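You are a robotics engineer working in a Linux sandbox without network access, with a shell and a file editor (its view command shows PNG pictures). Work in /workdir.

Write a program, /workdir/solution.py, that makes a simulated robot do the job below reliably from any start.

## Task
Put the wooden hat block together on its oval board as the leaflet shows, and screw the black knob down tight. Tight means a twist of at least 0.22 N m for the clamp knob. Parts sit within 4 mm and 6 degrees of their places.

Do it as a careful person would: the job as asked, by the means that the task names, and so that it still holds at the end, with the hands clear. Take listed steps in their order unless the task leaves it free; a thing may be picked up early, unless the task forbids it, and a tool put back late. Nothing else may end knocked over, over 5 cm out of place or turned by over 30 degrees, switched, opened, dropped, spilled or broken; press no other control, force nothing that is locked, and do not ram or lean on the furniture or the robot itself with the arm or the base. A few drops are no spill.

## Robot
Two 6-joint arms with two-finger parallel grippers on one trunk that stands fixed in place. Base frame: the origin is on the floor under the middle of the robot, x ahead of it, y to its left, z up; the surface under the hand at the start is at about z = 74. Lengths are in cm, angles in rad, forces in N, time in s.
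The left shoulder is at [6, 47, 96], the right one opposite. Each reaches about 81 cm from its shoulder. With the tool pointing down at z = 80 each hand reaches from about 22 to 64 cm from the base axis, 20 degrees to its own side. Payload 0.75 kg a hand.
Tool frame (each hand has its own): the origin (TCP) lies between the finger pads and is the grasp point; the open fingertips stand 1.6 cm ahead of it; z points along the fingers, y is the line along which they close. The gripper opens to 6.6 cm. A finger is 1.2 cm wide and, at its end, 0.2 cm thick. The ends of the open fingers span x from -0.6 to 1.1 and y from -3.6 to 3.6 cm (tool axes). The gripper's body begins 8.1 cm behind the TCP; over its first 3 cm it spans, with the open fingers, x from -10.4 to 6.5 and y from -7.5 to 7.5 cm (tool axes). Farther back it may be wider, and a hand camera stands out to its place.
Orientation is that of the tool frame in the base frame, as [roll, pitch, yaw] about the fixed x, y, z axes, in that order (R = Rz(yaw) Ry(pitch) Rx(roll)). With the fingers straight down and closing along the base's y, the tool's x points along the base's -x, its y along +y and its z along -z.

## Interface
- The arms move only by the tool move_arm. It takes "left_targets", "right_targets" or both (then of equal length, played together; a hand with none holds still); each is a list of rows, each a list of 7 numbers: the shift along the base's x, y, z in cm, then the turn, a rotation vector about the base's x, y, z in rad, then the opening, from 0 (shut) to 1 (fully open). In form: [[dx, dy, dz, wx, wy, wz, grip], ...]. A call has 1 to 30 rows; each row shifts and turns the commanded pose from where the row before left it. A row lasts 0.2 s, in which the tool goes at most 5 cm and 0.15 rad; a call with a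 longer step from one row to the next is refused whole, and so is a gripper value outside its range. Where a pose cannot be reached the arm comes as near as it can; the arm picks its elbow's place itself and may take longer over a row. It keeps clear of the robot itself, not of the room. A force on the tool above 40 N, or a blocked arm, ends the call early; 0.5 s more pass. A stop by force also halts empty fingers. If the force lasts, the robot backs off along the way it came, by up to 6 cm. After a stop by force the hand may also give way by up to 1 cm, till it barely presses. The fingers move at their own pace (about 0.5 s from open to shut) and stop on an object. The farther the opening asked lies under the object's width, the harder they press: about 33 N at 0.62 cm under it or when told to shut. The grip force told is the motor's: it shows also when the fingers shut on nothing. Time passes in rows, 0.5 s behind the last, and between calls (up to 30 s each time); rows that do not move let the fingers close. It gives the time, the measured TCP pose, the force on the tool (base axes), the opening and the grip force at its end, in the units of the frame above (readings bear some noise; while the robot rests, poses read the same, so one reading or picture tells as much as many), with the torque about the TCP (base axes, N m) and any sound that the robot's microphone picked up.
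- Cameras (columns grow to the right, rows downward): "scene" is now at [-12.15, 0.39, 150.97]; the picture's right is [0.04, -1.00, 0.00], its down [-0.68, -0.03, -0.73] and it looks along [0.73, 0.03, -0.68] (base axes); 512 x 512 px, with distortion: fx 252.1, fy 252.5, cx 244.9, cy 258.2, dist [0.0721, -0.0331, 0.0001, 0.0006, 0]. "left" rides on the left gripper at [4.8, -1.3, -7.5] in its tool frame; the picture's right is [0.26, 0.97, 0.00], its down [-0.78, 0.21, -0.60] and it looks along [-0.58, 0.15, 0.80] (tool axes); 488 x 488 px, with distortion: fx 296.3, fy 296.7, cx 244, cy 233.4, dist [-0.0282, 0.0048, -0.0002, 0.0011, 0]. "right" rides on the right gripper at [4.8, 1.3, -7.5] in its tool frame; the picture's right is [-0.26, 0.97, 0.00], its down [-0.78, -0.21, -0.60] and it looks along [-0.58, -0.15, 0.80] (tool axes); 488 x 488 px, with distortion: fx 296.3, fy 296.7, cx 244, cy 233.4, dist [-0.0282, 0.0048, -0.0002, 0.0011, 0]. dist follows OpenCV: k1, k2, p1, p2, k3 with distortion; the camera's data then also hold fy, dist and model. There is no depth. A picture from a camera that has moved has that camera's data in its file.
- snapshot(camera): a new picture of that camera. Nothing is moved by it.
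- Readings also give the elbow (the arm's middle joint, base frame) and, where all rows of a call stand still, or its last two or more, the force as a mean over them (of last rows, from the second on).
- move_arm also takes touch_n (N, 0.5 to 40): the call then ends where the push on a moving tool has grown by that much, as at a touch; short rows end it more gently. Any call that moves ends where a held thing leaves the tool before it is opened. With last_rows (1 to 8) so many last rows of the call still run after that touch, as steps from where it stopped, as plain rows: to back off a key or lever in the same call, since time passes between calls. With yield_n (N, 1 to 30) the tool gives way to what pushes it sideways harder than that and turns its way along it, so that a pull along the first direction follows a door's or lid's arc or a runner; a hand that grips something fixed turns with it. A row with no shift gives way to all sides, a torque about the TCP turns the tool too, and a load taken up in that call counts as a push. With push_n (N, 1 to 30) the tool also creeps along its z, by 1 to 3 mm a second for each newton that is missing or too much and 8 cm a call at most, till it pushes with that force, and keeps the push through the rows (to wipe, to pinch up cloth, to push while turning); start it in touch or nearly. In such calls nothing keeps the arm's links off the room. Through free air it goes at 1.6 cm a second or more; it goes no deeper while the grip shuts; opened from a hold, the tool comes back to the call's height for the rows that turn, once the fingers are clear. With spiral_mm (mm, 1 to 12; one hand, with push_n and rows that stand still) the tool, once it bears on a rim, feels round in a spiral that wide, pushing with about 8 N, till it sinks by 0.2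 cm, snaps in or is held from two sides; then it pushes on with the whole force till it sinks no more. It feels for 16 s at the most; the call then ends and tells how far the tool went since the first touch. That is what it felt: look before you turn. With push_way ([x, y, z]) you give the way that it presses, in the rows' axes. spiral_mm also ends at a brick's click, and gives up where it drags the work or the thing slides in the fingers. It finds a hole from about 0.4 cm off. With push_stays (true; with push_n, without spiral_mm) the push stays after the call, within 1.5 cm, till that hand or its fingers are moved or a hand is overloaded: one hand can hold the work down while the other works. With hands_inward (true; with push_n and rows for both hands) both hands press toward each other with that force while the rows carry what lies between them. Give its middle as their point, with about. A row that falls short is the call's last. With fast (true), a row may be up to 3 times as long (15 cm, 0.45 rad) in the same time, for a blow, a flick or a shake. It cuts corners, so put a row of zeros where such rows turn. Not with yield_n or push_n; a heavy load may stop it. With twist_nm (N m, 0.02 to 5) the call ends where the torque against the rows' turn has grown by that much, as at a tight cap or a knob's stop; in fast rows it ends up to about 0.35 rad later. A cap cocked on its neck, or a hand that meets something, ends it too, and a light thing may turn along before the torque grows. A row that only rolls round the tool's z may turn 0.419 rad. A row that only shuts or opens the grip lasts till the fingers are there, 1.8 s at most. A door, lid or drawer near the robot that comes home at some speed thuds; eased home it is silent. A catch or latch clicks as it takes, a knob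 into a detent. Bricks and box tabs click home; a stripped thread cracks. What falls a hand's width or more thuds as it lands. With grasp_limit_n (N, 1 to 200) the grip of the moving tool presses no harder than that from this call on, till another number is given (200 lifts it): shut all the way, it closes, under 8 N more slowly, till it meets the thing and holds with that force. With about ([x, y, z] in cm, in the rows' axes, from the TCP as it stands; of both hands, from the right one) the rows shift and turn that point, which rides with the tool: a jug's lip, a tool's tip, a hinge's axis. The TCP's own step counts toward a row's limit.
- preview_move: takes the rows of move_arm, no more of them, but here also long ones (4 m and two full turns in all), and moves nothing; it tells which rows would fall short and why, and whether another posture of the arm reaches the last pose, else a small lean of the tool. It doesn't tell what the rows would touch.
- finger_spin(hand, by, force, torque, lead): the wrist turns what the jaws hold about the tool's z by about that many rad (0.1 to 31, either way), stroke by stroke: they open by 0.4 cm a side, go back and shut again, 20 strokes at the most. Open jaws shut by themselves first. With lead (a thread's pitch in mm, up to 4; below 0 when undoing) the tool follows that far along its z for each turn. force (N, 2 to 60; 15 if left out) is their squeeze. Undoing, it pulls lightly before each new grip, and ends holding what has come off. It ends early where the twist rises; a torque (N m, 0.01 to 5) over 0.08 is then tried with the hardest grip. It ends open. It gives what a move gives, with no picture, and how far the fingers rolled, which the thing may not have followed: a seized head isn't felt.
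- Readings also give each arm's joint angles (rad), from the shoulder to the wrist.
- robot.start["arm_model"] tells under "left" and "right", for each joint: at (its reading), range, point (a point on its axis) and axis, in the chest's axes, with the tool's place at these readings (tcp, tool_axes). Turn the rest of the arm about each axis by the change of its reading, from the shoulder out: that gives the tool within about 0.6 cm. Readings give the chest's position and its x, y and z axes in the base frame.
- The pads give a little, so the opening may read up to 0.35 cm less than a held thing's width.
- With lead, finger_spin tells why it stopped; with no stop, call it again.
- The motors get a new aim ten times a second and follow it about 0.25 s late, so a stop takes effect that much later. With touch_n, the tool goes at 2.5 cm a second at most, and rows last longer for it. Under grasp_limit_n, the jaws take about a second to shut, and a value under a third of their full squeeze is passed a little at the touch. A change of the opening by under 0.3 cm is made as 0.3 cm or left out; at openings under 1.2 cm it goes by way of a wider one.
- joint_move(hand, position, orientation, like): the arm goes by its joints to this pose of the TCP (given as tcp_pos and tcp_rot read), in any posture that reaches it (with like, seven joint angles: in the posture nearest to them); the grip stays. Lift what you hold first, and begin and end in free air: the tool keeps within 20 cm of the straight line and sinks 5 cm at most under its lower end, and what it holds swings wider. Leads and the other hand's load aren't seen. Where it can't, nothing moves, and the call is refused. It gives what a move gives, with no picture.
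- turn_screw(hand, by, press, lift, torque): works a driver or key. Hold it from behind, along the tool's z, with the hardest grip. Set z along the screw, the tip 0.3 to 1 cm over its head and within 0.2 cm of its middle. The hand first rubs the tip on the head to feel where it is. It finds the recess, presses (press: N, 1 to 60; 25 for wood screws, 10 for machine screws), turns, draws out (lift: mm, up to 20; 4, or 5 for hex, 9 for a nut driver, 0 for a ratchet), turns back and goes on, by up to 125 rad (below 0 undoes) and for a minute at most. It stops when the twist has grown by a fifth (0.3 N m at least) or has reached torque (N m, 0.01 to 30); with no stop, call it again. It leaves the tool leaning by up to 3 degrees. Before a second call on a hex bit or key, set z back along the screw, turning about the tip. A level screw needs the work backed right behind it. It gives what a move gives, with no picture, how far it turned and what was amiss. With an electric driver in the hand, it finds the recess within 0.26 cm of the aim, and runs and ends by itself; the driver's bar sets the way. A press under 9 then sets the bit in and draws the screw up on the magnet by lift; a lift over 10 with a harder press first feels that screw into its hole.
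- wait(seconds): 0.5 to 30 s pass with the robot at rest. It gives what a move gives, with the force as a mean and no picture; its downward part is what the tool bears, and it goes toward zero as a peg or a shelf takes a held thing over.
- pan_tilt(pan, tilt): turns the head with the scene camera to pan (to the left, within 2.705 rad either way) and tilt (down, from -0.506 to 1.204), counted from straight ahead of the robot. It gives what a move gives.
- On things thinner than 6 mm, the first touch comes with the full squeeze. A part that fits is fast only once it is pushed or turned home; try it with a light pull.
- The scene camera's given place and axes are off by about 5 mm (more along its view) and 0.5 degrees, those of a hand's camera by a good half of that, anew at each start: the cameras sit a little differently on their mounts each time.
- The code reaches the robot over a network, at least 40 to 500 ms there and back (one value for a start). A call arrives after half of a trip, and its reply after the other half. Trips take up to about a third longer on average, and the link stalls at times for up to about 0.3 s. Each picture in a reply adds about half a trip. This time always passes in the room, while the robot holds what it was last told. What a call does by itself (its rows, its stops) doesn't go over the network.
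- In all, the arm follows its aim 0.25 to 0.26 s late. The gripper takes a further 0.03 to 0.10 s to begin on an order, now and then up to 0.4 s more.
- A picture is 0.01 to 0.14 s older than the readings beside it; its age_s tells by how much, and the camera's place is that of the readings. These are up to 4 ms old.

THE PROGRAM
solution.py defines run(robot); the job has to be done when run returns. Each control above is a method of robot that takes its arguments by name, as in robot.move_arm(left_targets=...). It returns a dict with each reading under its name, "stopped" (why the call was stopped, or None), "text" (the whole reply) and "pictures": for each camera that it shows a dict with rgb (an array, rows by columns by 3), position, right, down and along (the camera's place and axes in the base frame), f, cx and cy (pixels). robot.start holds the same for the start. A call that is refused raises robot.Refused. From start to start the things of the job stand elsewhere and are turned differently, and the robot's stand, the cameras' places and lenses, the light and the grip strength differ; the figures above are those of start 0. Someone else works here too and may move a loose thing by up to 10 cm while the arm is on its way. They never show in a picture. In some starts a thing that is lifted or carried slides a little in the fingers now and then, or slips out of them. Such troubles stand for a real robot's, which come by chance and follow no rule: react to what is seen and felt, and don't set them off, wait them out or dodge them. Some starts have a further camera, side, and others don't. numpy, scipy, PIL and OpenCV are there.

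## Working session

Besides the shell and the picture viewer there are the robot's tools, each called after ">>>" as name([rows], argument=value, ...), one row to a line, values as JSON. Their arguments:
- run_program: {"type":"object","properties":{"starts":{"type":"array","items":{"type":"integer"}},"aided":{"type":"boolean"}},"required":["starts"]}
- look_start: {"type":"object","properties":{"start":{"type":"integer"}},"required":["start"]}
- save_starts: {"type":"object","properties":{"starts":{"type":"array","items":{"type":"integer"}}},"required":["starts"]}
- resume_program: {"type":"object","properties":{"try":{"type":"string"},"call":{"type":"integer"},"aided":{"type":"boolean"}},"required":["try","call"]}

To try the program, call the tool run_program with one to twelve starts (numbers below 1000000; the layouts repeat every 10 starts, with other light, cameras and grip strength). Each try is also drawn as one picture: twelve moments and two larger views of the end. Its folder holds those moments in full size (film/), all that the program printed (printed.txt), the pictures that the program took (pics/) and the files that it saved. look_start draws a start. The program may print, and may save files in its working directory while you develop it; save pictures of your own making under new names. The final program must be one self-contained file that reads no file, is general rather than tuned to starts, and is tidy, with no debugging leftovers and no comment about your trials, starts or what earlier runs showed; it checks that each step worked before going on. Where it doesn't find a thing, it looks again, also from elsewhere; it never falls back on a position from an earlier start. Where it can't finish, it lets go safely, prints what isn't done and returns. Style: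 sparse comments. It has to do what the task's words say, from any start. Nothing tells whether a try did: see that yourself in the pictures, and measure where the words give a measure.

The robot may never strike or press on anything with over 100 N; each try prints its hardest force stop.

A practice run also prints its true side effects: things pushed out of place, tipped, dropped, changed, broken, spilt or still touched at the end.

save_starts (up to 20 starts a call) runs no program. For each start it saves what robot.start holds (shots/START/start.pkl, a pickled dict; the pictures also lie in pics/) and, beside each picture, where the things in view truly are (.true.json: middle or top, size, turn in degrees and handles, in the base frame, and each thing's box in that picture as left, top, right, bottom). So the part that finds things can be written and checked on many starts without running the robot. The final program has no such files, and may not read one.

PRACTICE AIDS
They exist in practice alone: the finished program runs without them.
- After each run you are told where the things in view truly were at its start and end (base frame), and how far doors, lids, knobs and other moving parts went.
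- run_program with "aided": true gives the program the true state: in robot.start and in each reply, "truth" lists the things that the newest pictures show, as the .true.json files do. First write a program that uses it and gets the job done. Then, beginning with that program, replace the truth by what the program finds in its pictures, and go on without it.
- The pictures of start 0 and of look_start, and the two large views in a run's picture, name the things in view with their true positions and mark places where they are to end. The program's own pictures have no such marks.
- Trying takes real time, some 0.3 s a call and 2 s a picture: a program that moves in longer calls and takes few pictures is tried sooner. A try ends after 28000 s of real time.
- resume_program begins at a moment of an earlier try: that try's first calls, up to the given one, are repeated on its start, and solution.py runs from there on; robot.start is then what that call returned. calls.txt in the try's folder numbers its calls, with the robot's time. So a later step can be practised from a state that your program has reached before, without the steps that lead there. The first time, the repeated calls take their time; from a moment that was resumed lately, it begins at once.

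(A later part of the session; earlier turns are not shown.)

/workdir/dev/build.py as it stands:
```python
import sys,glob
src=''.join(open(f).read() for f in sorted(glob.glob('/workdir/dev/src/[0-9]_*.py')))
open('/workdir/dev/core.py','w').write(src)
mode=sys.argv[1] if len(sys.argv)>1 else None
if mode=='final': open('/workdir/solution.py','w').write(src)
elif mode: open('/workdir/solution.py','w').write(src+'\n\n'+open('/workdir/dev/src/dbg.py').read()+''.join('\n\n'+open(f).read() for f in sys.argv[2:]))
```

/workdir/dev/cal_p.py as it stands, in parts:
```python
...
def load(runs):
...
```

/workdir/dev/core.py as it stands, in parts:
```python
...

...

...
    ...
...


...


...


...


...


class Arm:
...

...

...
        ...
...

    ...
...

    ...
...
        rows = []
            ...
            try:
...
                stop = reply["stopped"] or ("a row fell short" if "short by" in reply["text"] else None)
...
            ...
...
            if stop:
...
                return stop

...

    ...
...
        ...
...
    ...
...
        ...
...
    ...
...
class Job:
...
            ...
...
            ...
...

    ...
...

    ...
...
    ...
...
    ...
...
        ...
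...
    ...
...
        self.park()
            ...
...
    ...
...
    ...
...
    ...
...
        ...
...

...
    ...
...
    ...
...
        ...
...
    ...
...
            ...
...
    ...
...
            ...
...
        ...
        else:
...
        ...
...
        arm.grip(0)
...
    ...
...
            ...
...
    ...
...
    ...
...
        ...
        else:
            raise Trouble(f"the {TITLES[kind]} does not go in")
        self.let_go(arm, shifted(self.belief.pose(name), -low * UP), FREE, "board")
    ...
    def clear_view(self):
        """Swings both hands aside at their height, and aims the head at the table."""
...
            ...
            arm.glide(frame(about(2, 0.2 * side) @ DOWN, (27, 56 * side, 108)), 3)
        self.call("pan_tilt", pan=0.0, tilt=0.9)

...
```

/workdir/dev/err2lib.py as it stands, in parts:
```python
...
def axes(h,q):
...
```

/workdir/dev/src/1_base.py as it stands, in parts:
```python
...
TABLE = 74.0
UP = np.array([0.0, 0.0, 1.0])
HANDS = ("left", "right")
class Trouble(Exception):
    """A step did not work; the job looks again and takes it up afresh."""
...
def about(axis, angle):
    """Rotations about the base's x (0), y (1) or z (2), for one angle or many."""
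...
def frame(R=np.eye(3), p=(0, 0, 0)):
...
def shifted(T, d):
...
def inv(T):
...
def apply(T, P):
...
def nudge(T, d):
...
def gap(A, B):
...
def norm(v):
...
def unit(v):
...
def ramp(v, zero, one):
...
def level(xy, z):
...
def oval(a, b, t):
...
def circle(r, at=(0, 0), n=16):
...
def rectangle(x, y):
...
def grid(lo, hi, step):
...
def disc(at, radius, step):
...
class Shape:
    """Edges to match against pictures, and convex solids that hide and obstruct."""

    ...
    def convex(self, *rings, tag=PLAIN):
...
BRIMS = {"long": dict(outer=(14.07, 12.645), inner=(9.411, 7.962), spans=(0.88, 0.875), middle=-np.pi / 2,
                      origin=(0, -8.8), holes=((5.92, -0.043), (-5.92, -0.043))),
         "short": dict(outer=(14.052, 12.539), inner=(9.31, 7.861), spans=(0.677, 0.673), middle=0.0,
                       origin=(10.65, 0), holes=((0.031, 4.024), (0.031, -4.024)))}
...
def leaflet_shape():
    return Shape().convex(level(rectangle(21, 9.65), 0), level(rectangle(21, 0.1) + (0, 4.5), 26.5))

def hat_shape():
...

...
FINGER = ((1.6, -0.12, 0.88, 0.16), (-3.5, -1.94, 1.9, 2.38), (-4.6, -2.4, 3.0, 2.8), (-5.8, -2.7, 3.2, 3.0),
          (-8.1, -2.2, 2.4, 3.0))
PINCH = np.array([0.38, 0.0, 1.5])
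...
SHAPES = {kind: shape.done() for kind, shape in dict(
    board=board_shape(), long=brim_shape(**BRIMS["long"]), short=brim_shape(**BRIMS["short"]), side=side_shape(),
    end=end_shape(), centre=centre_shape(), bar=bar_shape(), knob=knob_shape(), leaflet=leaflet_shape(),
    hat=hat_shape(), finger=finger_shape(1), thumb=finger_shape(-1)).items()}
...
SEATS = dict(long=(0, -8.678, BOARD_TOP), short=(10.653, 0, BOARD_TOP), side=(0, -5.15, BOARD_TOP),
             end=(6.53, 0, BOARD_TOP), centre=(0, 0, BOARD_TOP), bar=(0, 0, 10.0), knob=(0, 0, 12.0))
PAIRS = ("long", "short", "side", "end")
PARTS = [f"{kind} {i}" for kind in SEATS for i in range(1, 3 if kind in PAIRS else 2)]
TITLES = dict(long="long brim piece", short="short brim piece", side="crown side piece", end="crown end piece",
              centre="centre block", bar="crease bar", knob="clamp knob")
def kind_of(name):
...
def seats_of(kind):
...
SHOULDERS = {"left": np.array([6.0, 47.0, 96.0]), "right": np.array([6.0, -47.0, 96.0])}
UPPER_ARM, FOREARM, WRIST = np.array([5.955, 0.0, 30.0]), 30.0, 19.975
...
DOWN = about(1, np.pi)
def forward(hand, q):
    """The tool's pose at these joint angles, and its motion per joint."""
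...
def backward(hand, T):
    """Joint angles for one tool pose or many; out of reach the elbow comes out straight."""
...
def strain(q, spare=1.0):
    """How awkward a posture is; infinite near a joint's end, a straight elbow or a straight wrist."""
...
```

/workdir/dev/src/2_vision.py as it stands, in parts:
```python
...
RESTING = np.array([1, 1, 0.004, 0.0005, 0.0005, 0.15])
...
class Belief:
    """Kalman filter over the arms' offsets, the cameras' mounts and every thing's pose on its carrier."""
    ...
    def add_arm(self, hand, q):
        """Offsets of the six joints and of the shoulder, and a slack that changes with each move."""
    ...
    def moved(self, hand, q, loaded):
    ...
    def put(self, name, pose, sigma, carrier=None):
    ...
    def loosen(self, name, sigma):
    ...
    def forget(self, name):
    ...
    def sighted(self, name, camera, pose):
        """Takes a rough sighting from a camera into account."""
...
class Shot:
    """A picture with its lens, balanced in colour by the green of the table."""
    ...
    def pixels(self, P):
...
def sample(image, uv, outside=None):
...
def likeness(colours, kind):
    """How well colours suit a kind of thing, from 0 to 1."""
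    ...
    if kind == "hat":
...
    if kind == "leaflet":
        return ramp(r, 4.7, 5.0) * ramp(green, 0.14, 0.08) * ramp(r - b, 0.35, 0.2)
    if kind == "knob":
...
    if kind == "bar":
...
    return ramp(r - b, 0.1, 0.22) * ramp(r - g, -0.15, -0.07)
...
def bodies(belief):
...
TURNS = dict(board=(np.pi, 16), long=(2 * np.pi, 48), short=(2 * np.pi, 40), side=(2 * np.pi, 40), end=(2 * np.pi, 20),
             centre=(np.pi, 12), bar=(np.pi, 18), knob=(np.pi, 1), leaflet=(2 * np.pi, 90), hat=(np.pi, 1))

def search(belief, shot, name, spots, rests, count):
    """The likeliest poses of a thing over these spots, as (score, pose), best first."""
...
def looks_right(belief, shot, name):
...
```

View /tmp/a.png

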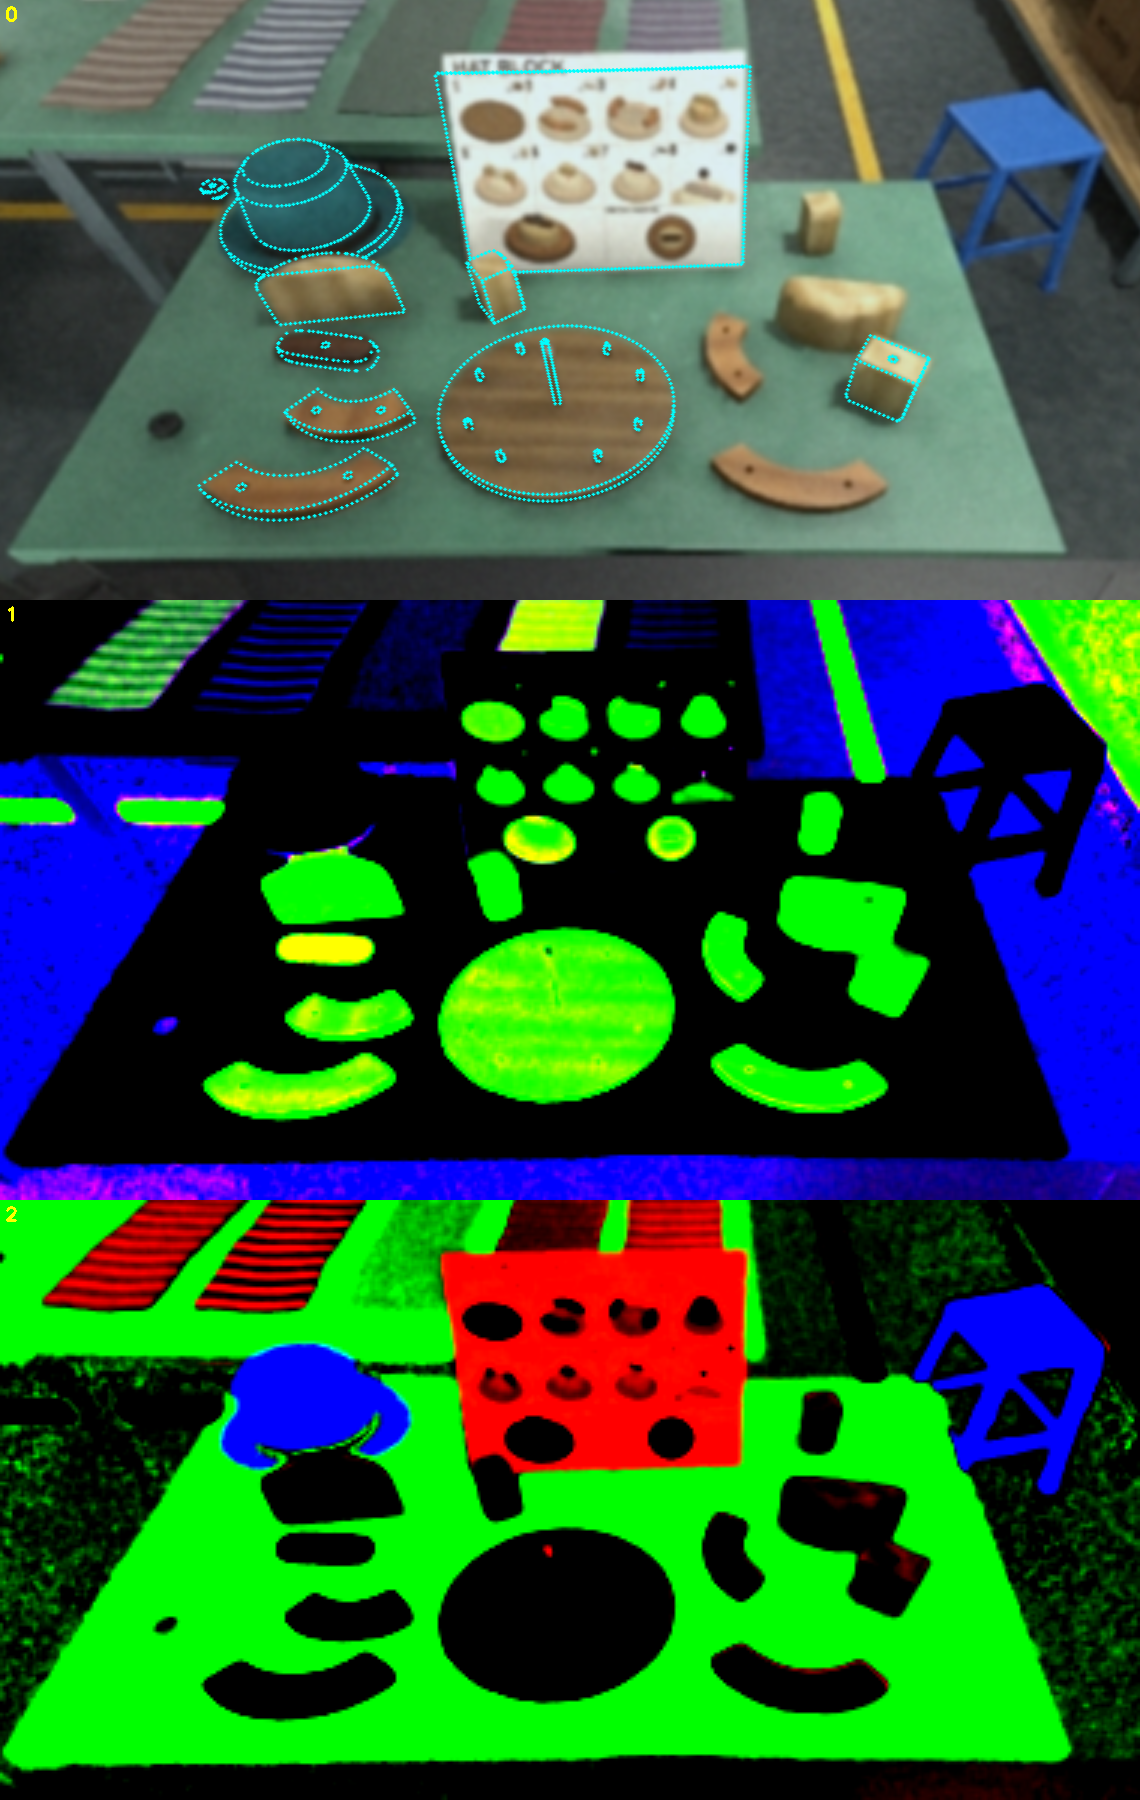

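```bash
cd /workdir/dev/src; python - <<'E'
s=open('1_base.py').read()
s=s.replace("level(rectangle(21, 0.1), 26.5))","level(rectangle(21, 0.1) + (0, 4.5), 26.5))")
s=s.replace("""    shape = Shape().convex(level(circle(13.5, n=24), 0), level(circle(13.5, n=24), 1.5))
    return shape.convex(level(circle(9.0, n=24), 1.5), level(circle(8.0, n=24), 9.0), level(circle(6.0, n=24), 11.0))""",
"""    shape = Shape().convex(level(circle(14), 0), level(circle(14), 2))
    return shape.convex(level(circle(9.5), 2), level(circle(8.5), 9), level(circle(6), 11.5))""")
open('1_base.py','w').write(s)
s=open('2_vision.py').read()
s=s.replace("return ramp(b - r, 0.3, 0.5)\n","return ramp(b - r, 0.2, 0.4)\n")
s=s.replace("return ramp(green, 0.14, 0.07) * ramp(np.abs(r - b), 0.28, 0.16) * ramp(g, 4.95, 4.55)","return ramp(green, 0.2, 0.13) * ramp(np.abs(r - b), 0.28, 0.18) * ramp(g, 4.95, 4.65)")
s=s.replace("return ramp(green, 0.12, 0.05) * ramp(r - b, -0.02, 0.08) * ramp(g, 4.9, 4.5)","return ramp(r - g, -0.14, -0.04) * ramp(r - b, -0.04, 0.05) * ramp(g, 4.95, 4.6)")
s=s.replace("leaflet=(np.pi, 60)","leaflet=(2 * np.pi, 90)").replace("        self.others = []\n","")
open('2_vision.py','w').write(s)
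E
cat > 3_motion.py <<'E'


# ---------------------------------------------------------------- room to move

class Terrain:
    """Height map of what stands on the table, grown sideways by every margin up to 7 cm."""

    CELL, CORNER, SIZE = 0.25, np.array([-5.0, -100.0]), np.array([460, 800])

    def __init__(self, things):
        top = np.full(self.SIZE, TABLE, np.float32)
        for shape, T in things:
            for planes, V, _, _ in shape.solids:
                cells = self.cells(apply(T, V))
                (i0, j0), (i1, j1) = cells.min(0), cells.max(0) + 1
                xy = np.stack(np.mgrid[i0:i1, j0:j1], -1) * self.CELL + self.CORNER
                n = planes[:, :3] @ T[:3, :3].T
                room = n @ T[:3, 3] - planes[:, 3] - xy @ n[:, :2].T
                z = (room[..., n[:, 2] > 0.2] / n[n[:, 2] > 0.2, 2]).min(-1)
                steep = (n[:, 2] > 1e-3) & (n[:, 2] <= 0.2)
                z = np.minimum(z, ((room[..., steep] + 0.05) / n[steep, 2]).min(-1, initial=np.inf))
                within = np.all(room - z[..., None] * n[:, 2] > -0.08, -1)
                top[i0:i1, j0:j1] = np.maximum(top[i0:i1, j0:j1], np.where(within, z, TABLE))
        for shoulder in SHOULDERS.values():
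            cv2.circle(top, tuple(map(int, self.cells(shoulder)[::-1])), int(8 / self.CELL), 98.0, -1)
        grown = [top]
        for k in range(28):
            grown.append(cv2.dilate(grown[-1], cv2.getStructuringElement((cv2.MORPH_RECT, cv2.MORPH_CROSS)[k % 2], (3, 3))))
        self.grown = np.array(grown)

    def cells(self, P):
        return np.clip(np.round((P[..., :2] - self.CORNER) / self.CELL).astype(int), 0, self.SIZE - 1)

    def shortfall(self, P, margins, wider=0.0):
        """By how much each set of points has to rise to keep its margins."""
        cells = self.cells(P)
        k = np.minimum(np.round((margins + wider) / self.CELL).astype(int), len(self.grown) - 1)
        return (self.grown[k, cells[..., 0], cells[..., 1]] + margins - P[..., 2]).max(-1)


def hand_points(opening):
    """Points of the fingers and the hand in the tool frame, each with the margin that it has to keep."""
    rings, points = np.array(FINGER)[::-1], []
    for z in np.r_[1.6:-4:-0.7, -4.6:-8.2:-1.1]:
        x0, x1, thickness = (np.interp(z, rings[:, 0], rings[:, k]) for k in (1, 2, 3))
        inner = (1.6 - z) * 0.097
        xy = grid((x0, inner), (x1, thickness), 0.9)
        xy = xy[np.isin(xy[:, 0], (x0, x1)) | np.isin(xy[:, 1], (inner, thickness))] + (0, opening / 2)
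        points += [level(level(xy * (1, s), z), 0.15 + 0.06 * (1.6 - z)) for s in (1, -1)]
    for lo, hi in (((-2.7, -7.5, -11), (3.2, 7.5, -8.1)), ((-10.4, -2.5, -14), (-4, 2.5, -8.1)),
                   ((3.5, -3, -11), (6.5, 3, -7.2))):
        points.append(level(grid(lo, hi, 2.2), 1.25))
    points.append(level([(0, 0, -14), (0, 0, -17), (0, 0, -20), (0, 0, -22)], 4.5))
    points = np.vstack(points)
    return points[:, :3], points[:, 3]


def headroom(terrain, hand, T, opening, wider=0.0):
    """By how much the hand and forearm at these poses have to rise to be clear."""
    points, margins = hand_points(opening)
    pan, pitch, elbow = backward(hand, T)[:, :3].T
    forearm = (about(2, pan) @ about(1, pitch + elbow))[:, None, :, 2]
    wrist = apply(T, -UP[None] * WRIST)
    P = np.concatenate([apply(T, points), wrist - forearm * np.array([5, 10, 15, 20])[:, None]], 1)
    return terrain.shortfall(P, np.r_[margins, [4.0] * 4], wider)


def sweeps(start, goal):
    """Ways from one tool pose to another that keep a load level: either way round, straight or bowed."""
    change, line = goal[:3, :3] @ start[:3, :3].T, goal[:3, 3] - start[:3, 3]
    yaw = np.arctan2(change[1, 0] - change[0, 1], change[0, 0] + change[1, 1])
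    tilt = Rotation.from_matrix(about(2, -yaw) @ change).as_rotvec()
    for turn in (yaw, yaw - np.copysign(2 * np.pi, yaw)):
        for bow in (0, 7, -7, 14, -14, 24, -24):
            t = np.linspace(0, 1, int(max(norm(line) + 2 * abs(bow), 15 * (abs(turn) + norm(tilt))) / 1.5) + 3)[:, None]
            R = about(2, turn * t[:, 0]) @ Rotation.from_rotvec(t * tilt).as_matrix() @ start[:3, :3]
            yield frame(R, start[:3, 3] + t * line + bow * np.sin(np.pi * t) * unit(np.cross(line, UP)))


def strides(T):
    """The length of each step along poses, with turns counted at 22 cm a rad."""
    turn = Rotation.from_matrix(T[1:, :3, :3] @ T[:-1, :3, :3].swapaxes(1, 2)).magnitude()
    return np.maximum(norm(np.diff(T[:, :3, 3], axis=0)), 22 * turn) + 1e-6


class Arm:
    """Drives one arm. Its aim is in joint readings; the command leads the aim by a learnt lag."""

    BACK_OFF = np.array([0.016, 0.055, 0.03, 0.028, 0.035, 0.03])

    def __init__(self, job, hand):
        self.job, self.hand, self.load = job, hand, None
        self.opening, self.lag = 6.6, np.zeros(6)
        self.command = frame(DOWN, np.add(job.robot.start[hand + "_tcp_pos"], 0.3 * UP))
        self.aim = backward(hand, self.command)

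    @property
    def q(self):
        return self.job.belief.joints[self.hand]

    @property
    def width(self):
        return self.job.reply[self.hand + "_grip_width"]

    def pose(self, q=None):
        belief = copy.copy(self.job.belief)
        belief.joints = {self.hand: self.q if q is None else q}
        return belief.pose(self.hand)

    def solve(self, T):
        return self.job.belief.solve(self.hand, T)

    def resync(self):
        self.aim = self.q
        self.command = forward(self.hand, self.aim + self.lag)[0]

    def play(self, path, **options):
        """Runs through joint readings, a row each. Gives the reason if the robot stopped early."""
        rows = []
        for q in path:
            goal = forward(self.hand, q + self.lag)[0]
            step = gap(goal, self.command)
            n = int(np.ceil(max(norm(step[:3]) / 4.8, norm(step[3:]) / 0.145, 1)))
            rows += [[*map(float, step / n), float(np.clip(self.opening / 6.6, 0, 1))]] * n
            self.command, self.aim = goal, q
        for i in range(0, len(rows), 30):
            try:
                reply = self.job.call("move_arm", **{self.hand + "_targets": rows[i:i + 30]}, **options)
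                stop = reply["stopped"] or ("a row fell short" if "short" in reply["text"] else None)
            except self.job.robot.Refused as refusal:
                stop = str(refusal)
            if stop:
                self.resync()
            if self.load and self.width < self.job.spans[self.load] - 1.0:
                raise Trouble(f"the {TITLES[kind_of(self.load)]} left the fingers")
            if stop:
                if not options:
                    raise Trouble(f"the {self.hand} arm stopped: {stop}")
                return stop

    def paced(self, T, speed):
        """Joint readings along poses at so many cm a row, with an easy start and end."""
        q, along = self.solve(T), np.r_[0, np.cumsum(strides(T))]
        rows = int(np.ceil(along[-1] / speed)) + 1
        weights = np.minimum(np.minimum(np.arange(rows) + 1, rows - np.arange(rows)), 2)
        at = np.cumsum(weights) / weights.sum() * along[-1]
        return list(np.stack([np.interp(at, along, joint) for joint in q.T], 1))

    def line(self, start, goal):
        step = gap(goal, start)
        return np.array([nudge(start, step * t) for t in np.linspace(0, 1, 12)])

    def glide(self, goal, speed=1.0, **options):
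        poses = self.line(self.pose(self.aim), goal)
        if not np.isfinite(strain(self.solve(poses[-1]), 0)):
            raise Trouble(f"the {self.hand} arm does not reach")
        return self.play(self.paced(poses, speed) + [self.solve(goal)], **options)

    def rise(self, height, speed=1.5):
        """Goes straight up by this much, or as far as the arm reaches."""
        poses = shifted(self.pose(self.aim), np.linspace(0, height, 9)[:, None] * UP)
        reached = np.cumprod(np.isfinite(strain(self.solve(poses), 0))).sum()
        if reached > 1:
            self.glide(poses[reached - 1], speed)

    def travel(self, goal):
        """Goes to a pose by the lowest clear way."""
        job, start, best = self.job, self.pose(self.aim), (np.inf, None)
        terrain, end = job.terrain(self.load), self.solve(goal)
        by_joints = np.array([self.pose(q) for q in np.linspace(self.aim, end, 40)])
        for poses in [*sweeps(start, goal), by_joints]:
            need = headroom(terrain, self.hand, poses, max(self.width, self.opening), 1.25) + 1.3
            if self.load:
                skin = apply(poses @ job.belief.local[self.load], SHAPES[kind_of(self.load)].skin)
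                need = np.maximum(need, terrain.shortfall(skin, np.zeros(skin.shape[1]), 1.75) + 2.0)
            along = np.r_[0, np.cumsum(strides(poses))]
            lift = (need - 1.2 * np.maximum(np.abs(along[:, None] - along) - 2, 0)).max(1).clip(0)
            poses = shifted(poses, lift[:, None] * UP)
            q = self.solve(poses)
            if np.isfinite(strain(q, 0)[1:]).all() and np.abs(np.diff(q, axis=0)).max() < 0.45:
                cost = strides(poses).sum() + lift[0] + lift[-1]
                if self.load:
                    carried = poses @ job.belief.local[self.load]
                    risk = 0.15 * (carried[:, 2, 3] - TABLE) + 20 * (1 - carried[:, 2, 2]) + 3 * ~job.on_table(carried[:, :2, 3], 3)
                    cost += risk[1:] @ strides(poses)
                if cost < best[0]:
                    best = cost, poses
        if best[1] is None:
            raise Trouble(f"the {self.hand} arm has no clear way")
        poses, path = best[1], []
        if norm(poses[0, :3, 3] - start[:3, 3]) > 0.2:
            path += self.paced(self.line(start, poses[0]), 2.0)
        path += self.paced(poses, 2.6 if self.load else 3.0)
        if norm(poses[-1, :3, 3] - goal[:3, 3]) > 0.2:
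            path += [path[-1]] + self.paced(self.line(poses[-1], goal), 1.8)
        self.play(path + [end])

    def settle(self, goal, tolerance, tries=4):
        """Comes to a pose from just above, so that every joint's friction acts as in the descent to follow."""
        q = self.solve(goal)
        if not np.isfinite(strain(q, 0)):
            raise Trouble(f"the {self.hand} arm does not reach")
        way = np.where(self.solve(shifted(goal, -UP)) - q > -0.002, 1, -1)
        away = q - way * self.BACK_OFF
        for _ in range(tries):
            self.play([*np.linspace(self.aim, away, 3)[1:], *np.linspace(away, q, 5), q])
            miss = gap(goal, self.pose())
            if norm(miss[:2]) + 6 * abs(miss[5]) < tolerance and abs(miss[2]) < 0.2 and norm(miss[3:5]) < 0.02:
                break
            self.lag = np.clip(self.lag + 0.8 * (q - self.q), -0.08, 0.08)

    def grip(self, opening):
        self.opening = opening
        self.play([self.aim] * 3)


# ---------------------------------------------------------------- ways to hold the parts

def pinches(kind):
    """Where a part can be pinched: point, closing direction, width and cost, in its own frame."""
    across = (0, 1, 0)
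    if kind in BRIMS:
        brim = BRIMS[kind]
        a, b = np.mean([brim["outer"], brim["inner"]], 0)
        return [((*(oval(a, b, brim["middle"] + t)[0] - brim["origin"]), 1.05),
                 unit(level(oval(b, a, brim["middle"] + t), 0)[0]), 4.7, 9 * t * t)
                for t in np.linspace(-0.5, 0.5, 11) * brim["spans"][0] / 0.88]
    if kind == "side":
        return [((x, 0.12 + 0.02 * x * x, 6.1), across, 5.15 - 0.045 * x * x, 0.3 * x * x) for x in (-2, -1, 0, 1, 2)]
    if kind == "end":
        return [((-0.3, 0, 7.2), across, 4.8, 0)]
    if kind == "centre":
        return [((x, 0, 7.2), across, 4.8, 0.3 * x * x) for x in (-1.5, 0, 1.5)]
    if kind == "bar":
        return [((x, 0, 1.2), across, 4.7, 0.3 * x * x) for x in (-1.5, 0, 1.5)]
    return [((0, 0, 1.3), (np.cos(t), np.sin(t), 0), 3.6, 0) for t in np.arange(8) * np.pi / 8]


def grasps_of(kind):
    """Tool poses in a part's frame, leaning about the closing direction; their widths; their costs."""
    poses, widths, costs = [], [], []
    for point, axis, width, cost in pinches(kind):
        for y in np.multiply.outer((1, -1), axis):
            R = np.c_[np.cross(UP, y), y, -UP] @ about(1, np.radians(np.arange(-50, 51, 5)))
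            T = frame(R, point - R @ PINCH)
            unseen = np.sum((SHAPES[kind].core - point)[:2] * R[:, :2, 0], 1).clip(0)
            poses += list(T)
            widths += [width] * len(T)
            costs += list(cost + 0.2 * unseen)
    return np.array(poses), np.array(widths), np.array(costs)


GRASPS = {kind: grasps_of(kind) for kind in SEATS}

# How far above its place a part comes free, and from how high it may be let go.
ENTRY = dict(long=1.6, short=2.2, side=2.2, end=9.2, centre=11.9, bar=3.5, knob=1.5)
LET_GO = dict(long=0, short=0, side=0, end=2.8, centre=2.8, bar=0.5, knob=0)


def rate(belief, terrain, hand, T, opening, lift, let_go=0.0):
    """The cost of each tool pose and of the way up from it, and how high it has to stay to be clear."""
    cost = np.where((T[:, 2, 2] < -0.6) & (np.abs(T[:, 2, 1]) < 0.2), strain(belief.solve(hand, T)), np.inf)
    cost = np.maximum(cost, strain(belief.solve(hand, shifted(T, lift * UP)), 0.7))
    k, above = np.isfinite(cost), np.zeros(len(T))
    if k.any():
        need = np.array([headroom(terrain, hand, T[k], opening, wider) for wider in (0, 0.25, 0.75)])
        above[k] = need[0].clip(0)
        cost[k] += np.where(need[0] > let_go, np.inf, np.array([1.5, 0.7]) @ (need[1:] > above[k] + 0.1))
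    lean = np.arccos(np.clip(-T[:, 2, 2], -1, 1))
    return cost + 2 * lean ** 2 + 0.8 * (-T[:, 2, 0]).clip(0) + 0.5 * above, above
E
cat > 4_job.py <<'E'


# ---------------------------------------------------------------- the job

ON_TABLE = frame(p=TABLE * UP)
FIXED = [1e-3] * 3 + [1e-4] * 3
FREE = np.array([0.2, 0.2, 0.2, 0.03, 0.03, 0.03])


class Job:
    def __init__(self, robot):
        self.robot, self.reply = robot, robot.start
        self.belief, self.gains, self.mounts = Belief(), {}, {}
        self.seated, self.spans, self.edge = {}, {}, None
        self.arms = {hand: Arm(self, hand) for hand in HANDS}
        for hand in HANDS:
            self.belief.add_arm(hand, backward(hand, self.reading(hand)))
            self.mounts[hand] = inv(self.reading(hand)) @ Shot(robot.start["pictures"][hand], hand, self.gains).given
            tool = self.belief.pose(hand)
            self.belief.put(hand + " camera", tool @ self.mounts[hand], [0.3, 0.3, 0.4] + [0.005] * 3, hand)
            for finger in ("finger", "thumb"):
                self.belief.put(f"{finger} {hand}", tool, [0.005] * 3 + [3e-4] * 3, hand)
        self.belief.put("head", np.eye(4), FIXED)
        self.belief.put("scene camera", np.eye(4), [0.4, 0.4, 0.7] + [0.008] * 3, "head")
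        self.take(robot.start)
        for hand in HANDS:
            shot = Shot(robot.start["pictures"][hand], hand, self.gains)
            self.belief = fit(self.belief, shot, [f"finger {hand}", f"thumb {hand}"], 22)[0]

    # ------------------------------------------------------------ readings and pictures

    def reading(self, hand):
        return frame(Rotation.from_euler("xyz", self.reply[hand + "_tcp_rot"]).as_matrix(), self.reply[hand + "_tcp_pos"])

    def take(self, reply):
        self.reply = reply
        for hand, arm in self.arms.items():
            self.belief.moved(hand, backward(hand, self.reading(hand)), arm.load)
            for finger, sign in (("finger", 1), ("thumb", -1)):
                self.belief.local[f"{finger} {hand}"] = frame(p=(0, sign * arm.width / 2, 0))

    def call(self, control, **arguments):
        self.take(getattr(self.robot, control)(**arguments))
        return self.reply

    def look(self, camera):
        shot = Shot(self.robot.snapshot(camera=camera)["pictures"][camera], camera, self.gains)
        if camera in HANDS:
            self.belief.moved(camera, backward(camera, shot.given @ inv(self.mounts[camera])), self.arms[camera].load)
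        else:
            self.belief.local["head"] = shot.given
        return shot

    def terrain(self, *without):
        names = [name for name in bodies(self.belief) if name not in without and self.belief.carrier[name] not in HANDS]
        return Terrain([(SHAPES[kind_of(name)], self.belief.pose(name)) for name in names])

    def on_table(self, xy, margin):
        return np.all(xy @ self.edge[:, :2].T + self.edge[:, 2] < -margin, -1)

    def observe(self, shot, names, widest=10.0):
        """Updates the belief by those of the things that show where expected. Gives them, and those amiss."""
        names, amiss = [name for name in names if name in self.belief.local], set()
        while names:
            belief, shares = fit(self.belief, shot, names, widest)
            poor = [name for name, (share, count) in shares.items() if share < (0.55 if count > 25 else 0.4)]
            if not poor:
                self.belief = belief
                return {name for name, (_, count) in shares.items() if count > 15}, amiss
            worst = min(poor, key=lambda name: shares[name][0])
            names.remove(worst)
            if shares[worst][1] > 25:
                amiss.add(worst)
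        return set(), amiss

    def trials(self, shot, name, poses, sigma, carrier=None):
        """Fits a thing from each of several poses. Gives (merit, belief) of those that hold, best first."""
        results = []
        for pose in poses:
            belief = copy.deepcopy(self.belief)
            if sigma is None:
                belief.sighted(name, shot.camera, pose)
            else:
                belief.put(name, pose, sigma, carrier)
            belief, shares = fit(belief, shot, [name], 8)
            share, count = shares.get(name, (0, 0))
            if share > 0.6 and count > 15:
                colour = looks_right(belief, shot, name)
                if colour > 0.45:
                    results.append((share + colour, belief))
        return sorted(results, key=lambda result: -result[0])

    def rests(self, name):
        return [ON_TABLE]

    def table_spots(self, name, at=None, radius=None):
        step = 1.5 if name in ("board", "leaflet", "hat") else 0.8
        spots = grid((15, -90), (100, 90), step) if at is None else disc(at, radius, step)
        return spots[self.on_table(spots, 1)]

    def find_table(self, shot):
        spots = grid((10, -100), (96, 100), 1.0)
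        uv = shot.pixels(apply(inv(self.belief.pose(shot.camera)), level(spots, TABLE)))
        green = np.uint8(sample(likeness(shot.image, "table"), uv[:, None], 0).reshape(201, -1) > 0.7)
        _, labels, stats, _ = cv2.connectedComponentsWithStats(cv2.morphologyEx(green, cv2.MORPH_OPEN, np.ones((5, 5))))
        if len(stats) < 2:
            raise Trouble("the table is not in sight")
        self.edge = ConvexHull(spots[labels.ravel() == 1 + stats[1:, cv2.CC_STAT_AREA].argmax()]).equations

    def gather(self, shot, names, at=None, radius=None):
        """Finds lost things in a picture, the surest first."""
        names, offers = list(names), []
        for name in {kind_of(name): name for name in names}.values():
            spots = self.table_spots(name, at, radius)
            for _, pose in search(self.belief, shot, name, spots, self.rests(name), 8) if len(spots) else []:
                for merit, belief in self.trials(shot, name, [pose], RESTING):
                    offers.append((kind_of(name), merit - looks_right(belief, shot, name), belief.pose(name)))
        while offers and names:
            scored = []
            for kind, share, pose in offers:
                for name in [name for name in names if kind_of(name) == kind][:1]:
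                    self.belief.put(name, pose, RESTING)
                    scored.append((share * looks_right(self.belief, shot, name), name, pose))
                    self.belief.forget(name)
            score, name, pose = max(scored, key=lambda offer: offer[0], default=(0, None, None))
            if score < 0.42:
                break
            self.belief.put(name, pose, RESTING)
            names.remove(name)

    def lost(self):
        return [name for name in PARTS if name not in self.belief.local]

    def survey(self):
        """Checks the whole table with the head's camera and finds what has moved."""
        self.park()
        shot = self.look("scene")
        if self.edge is None:
            self.find_table(shot)
        for name in ("leaflet", "hat"):
            if name not in self.belief.local:
                for _, pose in search(self.belief, shot, name, self.table_spots(name), [ON_TABLE], 1):
                    self.belief.put(name, pose, RESTING)
        if "board" not in self.belief.local or "board" not in self.observe(shot, ["board", *self.seated])[0]:
            poses = [pose for _, pose in search(self.belief, shot, "board", self.table_spots("board"), [ON_TABLE], 4)]
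            found = self.trials(shot, "board", poses, RESTING)
            if not found:
                raise Trouble("the board is not in sight")
            self.belief = found[0][1]
        for name in PARTS:
            if name in self.belief.local and name not in self.seated:
                found = self.trials(shot, name, [self.belief.pose(name)], RESTING * 0.5)
                if not found or looks_right(found[0][1], shot, name) < 0.55:
                    self.belief.forget(name)
                else:
                    self.belief.put(name, found[0][1].pose(name), RESTING * 0.5)
        self.gather(shot, self.lost())

    def viewpoints(self, hand, target, distances, clearance=3.0):
        """Clear tool poses from which the hand's camera sees a point beyond the fingers, with their costs."""
        azimuth, lean, distance = np.stack(np.meshgrid(np.arange(24) * np.pi / 12, np.arange(-0.3, 0.75, 0.15), distances)).reshape(3, -1)
        R = about(2, azimuth) @ about(1, -lean) @ DOWN
        mount = self.mounts[hand]
        sight = unit(mount[:3, :3] @ (0, -0.25, 1))
        T = frame(R, target - (R @ sight) * distance[:, None] - R @ mount[:3, 3])
        cost = strain(self.belief.solve(hand, T)) + (lean - 0.2) ** 2 + 0.05 * np.abs(distance - distances[0])
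        clear = np.isfinite(cost) & (headroom(self.terrain(), hand, T, 6.6, clearance) < -clearance)
        return T[clear], cost[clear]

    def view(self, hand, target, distances):
        """Takes a picture of a point from a handy pose. Gives nothing if the arm has none."""
        arm = self.arms[hand]
        T, cost = self.viewpoints(hand, target, distances)
        if len(T):
            self.work_with(hand).travel(T[np.argmin(cost + 0.7 * norm(arm.solve(T) - arm.aim))])
            return self.look(hand)

    def calibrate(self, hand):
        """Learns the arm's offsets from pictures of the board in unlike postures."""
        arm, used, good = self.work_with(hand), [], 0
        for _ in range(7):
            T, cost = self.viewpoints(hand, self.belief.pose("board")[:3, 3], [30, 25, 36])
            if good == 4 or not len(T):
                break
            q = arm.solve(T)
            novelty = np.min([norm((q - old) * (1, 1, 1, 2, 1.5, 0.6)) for old in used], 0) if used else 0
            used.append(q[np.argmin(cost - 1.5 * novelty)])
            arm.travel(arm.pose(used[-1]))
            shot = self.look(hand)
            fingers = [f"finger {hand}", f"thumb {hand}"]
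            self.observe(shot, fingers)
            spots = disc(self.belief.pose("board")[:3, 3], 6, 0.8)
            found = self.trials(shot, "board", [self.like_board(pose) for _, pose in
                                                search(self.belief, shot, "board", spots, [ON_TABLE], 3)], None)
            if found:
                self.belief = found[0][1]
                good += 1
        if good < 2:
            raise Trouble(f"the {hand} hand's camera does not see the board")

    def like_board(self, pose):
        """Of the board's two poses that look the same, the one nearer to the belief."""
        return pose if pose[:3, 0] @ self.belief.pose("board")[:3, 0] > 0 else pose @ frame(about(2, np.pi))

    # ------------------------------------------------------------ arms

    def park(self, but=None):
        for hand, arm in self.arms.items():
            side = np.sign(SHOULDERS[hand][1])
            rest = frame(about(2, 0.2 * side) @ DOWN, (27, 56 * side, 108))
            if hand != but and norm(gap(arm.pose(), rest)[:3]) > 4:
                arm.opening = 6.6
                arm.travel(rest)

    def work_with(self, hand):
        self.park(but=hand)
        return self.arms[hand]

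    # ------------------------------------------------------------ planning

    def free_seats(self, kind):
        taken = [k for name, k in self.seated.items() if kind_of(name) == kind]
        return [k for k in (0, 1) if k not in taken]

    def seat_pose(self, kind, k):
        return self.belief.pose("board") @ seats_of(kind)[k]

    def plan(self, name, k):
        """The cheapest way to bring a part to a seat: (cost, hand, grasp, stop), with a stop on the table if need be."""
        kind, terrain = kind_of(name), self.terrain(name)
        G, widths, own = GRASPS[kind]
        here, best, takes, gives = self.belief.pose(name), (np.inf, None, None, None), [], []
        for hand in HANDS:
            take = own + rate(self.belief, terrain, hand, here @ G, min(6.6, widths.max() + 1.6), 6)[0]
            give = own + rate(self.belief, terrain, hand, self.seat_pose(kind, k) @ G, widths.max() + 0.7,
                              ENTRY[kind] + 3, LET_GO[kind])[0]
            i = np.argmin(take + give)
            if take[i] + give[i] < best[0]:
                best = take[i] + give[i], hand, i, None
            takes += [(take[i], hand, i) for i in np.argsort(take)[:12:2] if np.isfinite(take[i])]
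            gives += [(give[i], hand, i) for i in np.argsort(give)[:12:2] if np.isfinite(give[i])]
        if takes and gives and best[0] > min(takes)[0] + min(gives)[0] + 5:
            spots = grid((26, -70), (70, 70), 3.0)
            stops = frame(about(2, np.arange(12) * np.pi / 6)[:, None], level(spots, TABLE)).reshape(-1, 4, 4)
            skin = apply(stops, SHAPES[kind].skin[::3])
            stops = stops[self.on_table(skin[..., :2], 3).all(1) & (terrain.shortfall(skin * (1, 1, 0) + TABLE * UP, np.zeros(skin.shape[1]), 2.5) < 0.1)]
            if len(stops):
                down, up = (np.array([cost + rate(self.belief, terrain, hand, stops @ G[i], 6.6, 6)[0]
                                      for cost, hand, i in ways]) for ways in (takes, gives))
                detour = norm(stops[:, :3, 3] - here[:3, 3]) + norm(stops[:, :3, 3] - self.seat_pose(kind, k)[:3, 3])
                total = down.min(0) + up.min(0) + 0.02 * detour + 3
                j = total.argmin()
                if total[j] < best[0]:
                    best = total[j], *takes[down[:, j].argmin()][1:], stops[j]
        return best

    def choose(self, kind):
        """The part and seat to go on with, so that the other of a pair gets a good plan too."""
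        names = [name for name in PARTS if kind_of(name) == kind and name not in self.seated and name in self.belief.local]
        costs = {(name, k): self.plan(name, k)[0] for name in names for k in self.free_seats(kind)}
        if not np.isfinite(min(costs.values(), default=np.inf)):
            raise Trouble(f"no {TITLES[kind]} is in sight and within reach")
        rest = lambda pair: min([min(cost, 50) for other, cost in costs.items() if other[0] != pair[0] and other[1] != pair[1]], default=0)
        return min(costs, key=lambda pair: costs[pair] + 1.001 * rest(pair))

    # ------------------------------------------------------------ taking

    def inspect(self, shot, name):
        """Finds a loose part exactly in a hand's picture, where it is believed or near there."""
        pose = self.belief.pose(name)
        turns = np.arange(8) * np.pi / 4 if kind_of(name) == "end" else [0]
        middle = frame(p=pose[:3, 3])
        found = self.trials(shot, name, [middle @ frame(about(2, t)) @ inv(middle) @ pose for t in turns], RESTING * 0.6)
        if not found or found[0][0] < 1.45:
            poses = search(self.belief, shot, name, self.table_spots(name, pose[:3, 3], 12), self.rests(name), 8)
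            found += self.trials(shot, name, [pose for _, pose in poses], RESTING * 0.6)
        merit, belief = max(found, key=lambda result: result[0], default=(0, None))
        if merit < 1.3:
            self.belief.forget(name)
            raise Trouble(f"the {TITLES[kind_of(name)]} is not where it was")
        self.belief = belief

    def stand_off(self, hand, T):
        """A clear pose behind a grasp, from which the camera sees the place between the fingers."""
        poses = np.array([shifted(T @ frame(p=(x, 0, -back)), up * UP) for x, back, up in
                          ((3, 9, 0), (2, 7, 1), (0, 8, 1), (0, 5, 3), (0, 2, 5), (0, 0, 6))])
        good = np.isfinite(strain(self.belief.solve(hand, poses), 0.5)) & (headroom(self.terrain(), hand, poses, 6.6, 1) < -0.7)
        return poses[good.argmax() if good.any() else -1]

    def pick(self, name, k):
        """Takes a part up for a seat. Gives the arm, and the stop on the way if one is needed."""
        kind, seen_from = kind_of(name), None
        G, widths, _ = GRASPS[kind]
        for _ in range(5):
            cost, hand, i, stop = self.plan(name, k)
            if not np.isfinite(cost):
                raise Trouble(f"the {TITLES[kind]} is out of reach")
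            arm = self.work_with(hand)
            if seen_from != hand:
                arm.opening = 6.6
                arm.travel(self.stand_off(hand, self.belief.pose(name) @ G[i]))
                before, seen_from = self.belief.pose(name), hand
                self.inspect(self.look(hand), name)
                if norm(gap(before, self.belief.pose(name))[:3]) > 2.5:
                    seen_from = None
                continue
            T = self.belief.pose(name) @ G[i]
            arm.opening = min(6.6, widths[i] + 1.6)
            above = headroom(self.terrain(), hand, T[None], widths[i] - 2)[0].clip(1, 4) + 0.9
            arm.travel(shifted(T, (above + 0.6) * UP))
            arm.settle(shifted(T, above * UP), 0.25, 2)
            if name in self.observe(self.look(hand), [name])[0]:
                break
            seen_from = None
        else:
            raise Trouble(f"the {TITLES[kind]} does not keep still")
        T = self.belief.pose(name) @ G[i]
        arm.settle(shifted(T, above * UP), 0.12, 3)
        arm.glide(T, 0.6)
        if norm(gap(T, arm.pose())[:3]) > 0.7:
            raise Trouble(f"the fingers met something at the {TITLES[kind]}")
        arm.grip(0)
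        if abs(arm.width + 0.15 - widths[i]) > 0.6:
            raise Trouble(f"the grasp of the {TITLES[kind]} failed")
        arm.load, self.spans[name] = name, widths[i]
        slip = gap(inv(arm.pose()) @ self.belief.pose(name) @ G[i], np.eye(4)) * (1, 0, 1, 0, 1, 0)
        self.belief.put(name, arm.pose() @ nudge(np.eye(4), slip) @ inv(G[i]), FREE, hand)
        arm.rise(2.5, 1.0)
        self.watch(arm)
        return arm, stop

    def watch(self, arm):
        """Measures how the load sits in the fingers, together with the board if that shows."""
        name, shot = arm.load, self.look(arm.hand)
        self.belief.loosen(name, FREE * 0.5)
        self.belief.loosen("board", RESTING * 0.04)
        seen, amiss = self.observe(shot, [name, "board", *self.seated])
        if name not in seen:
            tool, held = arm.pose(), self.belief.local[name]
            pivot = frame(p=PINCH)
            poses = [tool @ pivot @ frame(about(1, pitch), (x, 0, z)) @ inv(pivot) @ held
                     for pitch in (0, -0.15, 0.15, -0.35, 0.35) for x, z in ((0, 0), (0, 0.6), (0.7, 0), (-0.7, 0), (0, -0.6))]
            found = self.trials(shot, name, poses, FREE * (2, 0.5, 2, 1, 3, 1), arm.hand)
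            if not found:
                raise Trouble(f"the {TITLES[kind_of(name)]} sits oddly in the fingers")
            self.belief = found[0][1]
            seen, amiss = self.observe(shot, [name, "board", *self.seated])
        return seen, amiss

    # ------------------------------------------------------------ giving

    def tool_for(self, arm, pose, above=0.0):
        return shifted(pose, above * UP) @ inv(self.belief.local[arm.load])

    def let_go(self, arm, pose, sigma, carrier=None):
        name, arm.load = arm.load, None
        self.belief.put(name, pose, sigma, carrier)
        arm.grip(self.spans[name] + 0.8)
        arm.rise(4.5, 1.0)

    def set_down(self, arm, pose):
        arm.travel(self.tool_for(arm, pose, 2.0))
        self.watch(arm)
        arm.settle(self.tool_for(arm, pose, 1.0), 0.3, 2)
        arm.glide(self.tool_for(arm, pose, -0.2), 0.5)
        self.let_go(arm, pose, RESTING * 0.5)

    def miss(self, name, k):
        """How far a part is from a seat, in the seat's axes."""
        return gap(inv(self.seat_pose(kind_of(name), k)) @ self.belief.pose(name), np.eye(4))

    def line_up(self, arm, k, above, offset):
        """Holds the load exactly over its seat, going by pictures."""
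        name = arm.load
        for _ in range(4):
            arm.settle(self.tool_for(arm, self.seat_pose(kind_of(name), k) @ nudge(np.eye(4), offset), above), 0.06)
            self.watch(arm)
            miss = self.miss(name, k) - offset
            if norm(miss[:2]) + 6 * abs(miss[5]) < 0.1 and abs(miss[2] - above) < 0.3:
                break

    def insert(self, arm, k):
        name = arm.load
        kind = kind_of(name)
        entry = ENTRY[kind]
        tool = lambda above, offset: self.tool_for(arm, self.seat_pose(kind, k) @ nudge(np.eye(4), offset), above)
        home = np.array(BIAS.get(kind, (0, 0, 0, 0, 0, 0)), float)
        arm.travel(tool(entry + 2.0, home))
        self.watch(arm)
        for x, y in ((0, 0), (0, 0), (1, 0), (-1, 0), (0, 1), (0, -1)):
            offset = home + np.r_[0.12 * x, 0.12 * y, 0, 0, 0, 0]
            self.line_up(arm, k, entry + 0.7, offset)
            arm.glide(tool(entry - 1.2, offset), 0.35)
            if self.miss(name, k)[2] < entry - 0.7:
                low = rate(self.belief, self.terrain(name), arm.hand, tool(0, offset)[None], self.spans[name] + 0.7, 0, 9)[1][0]
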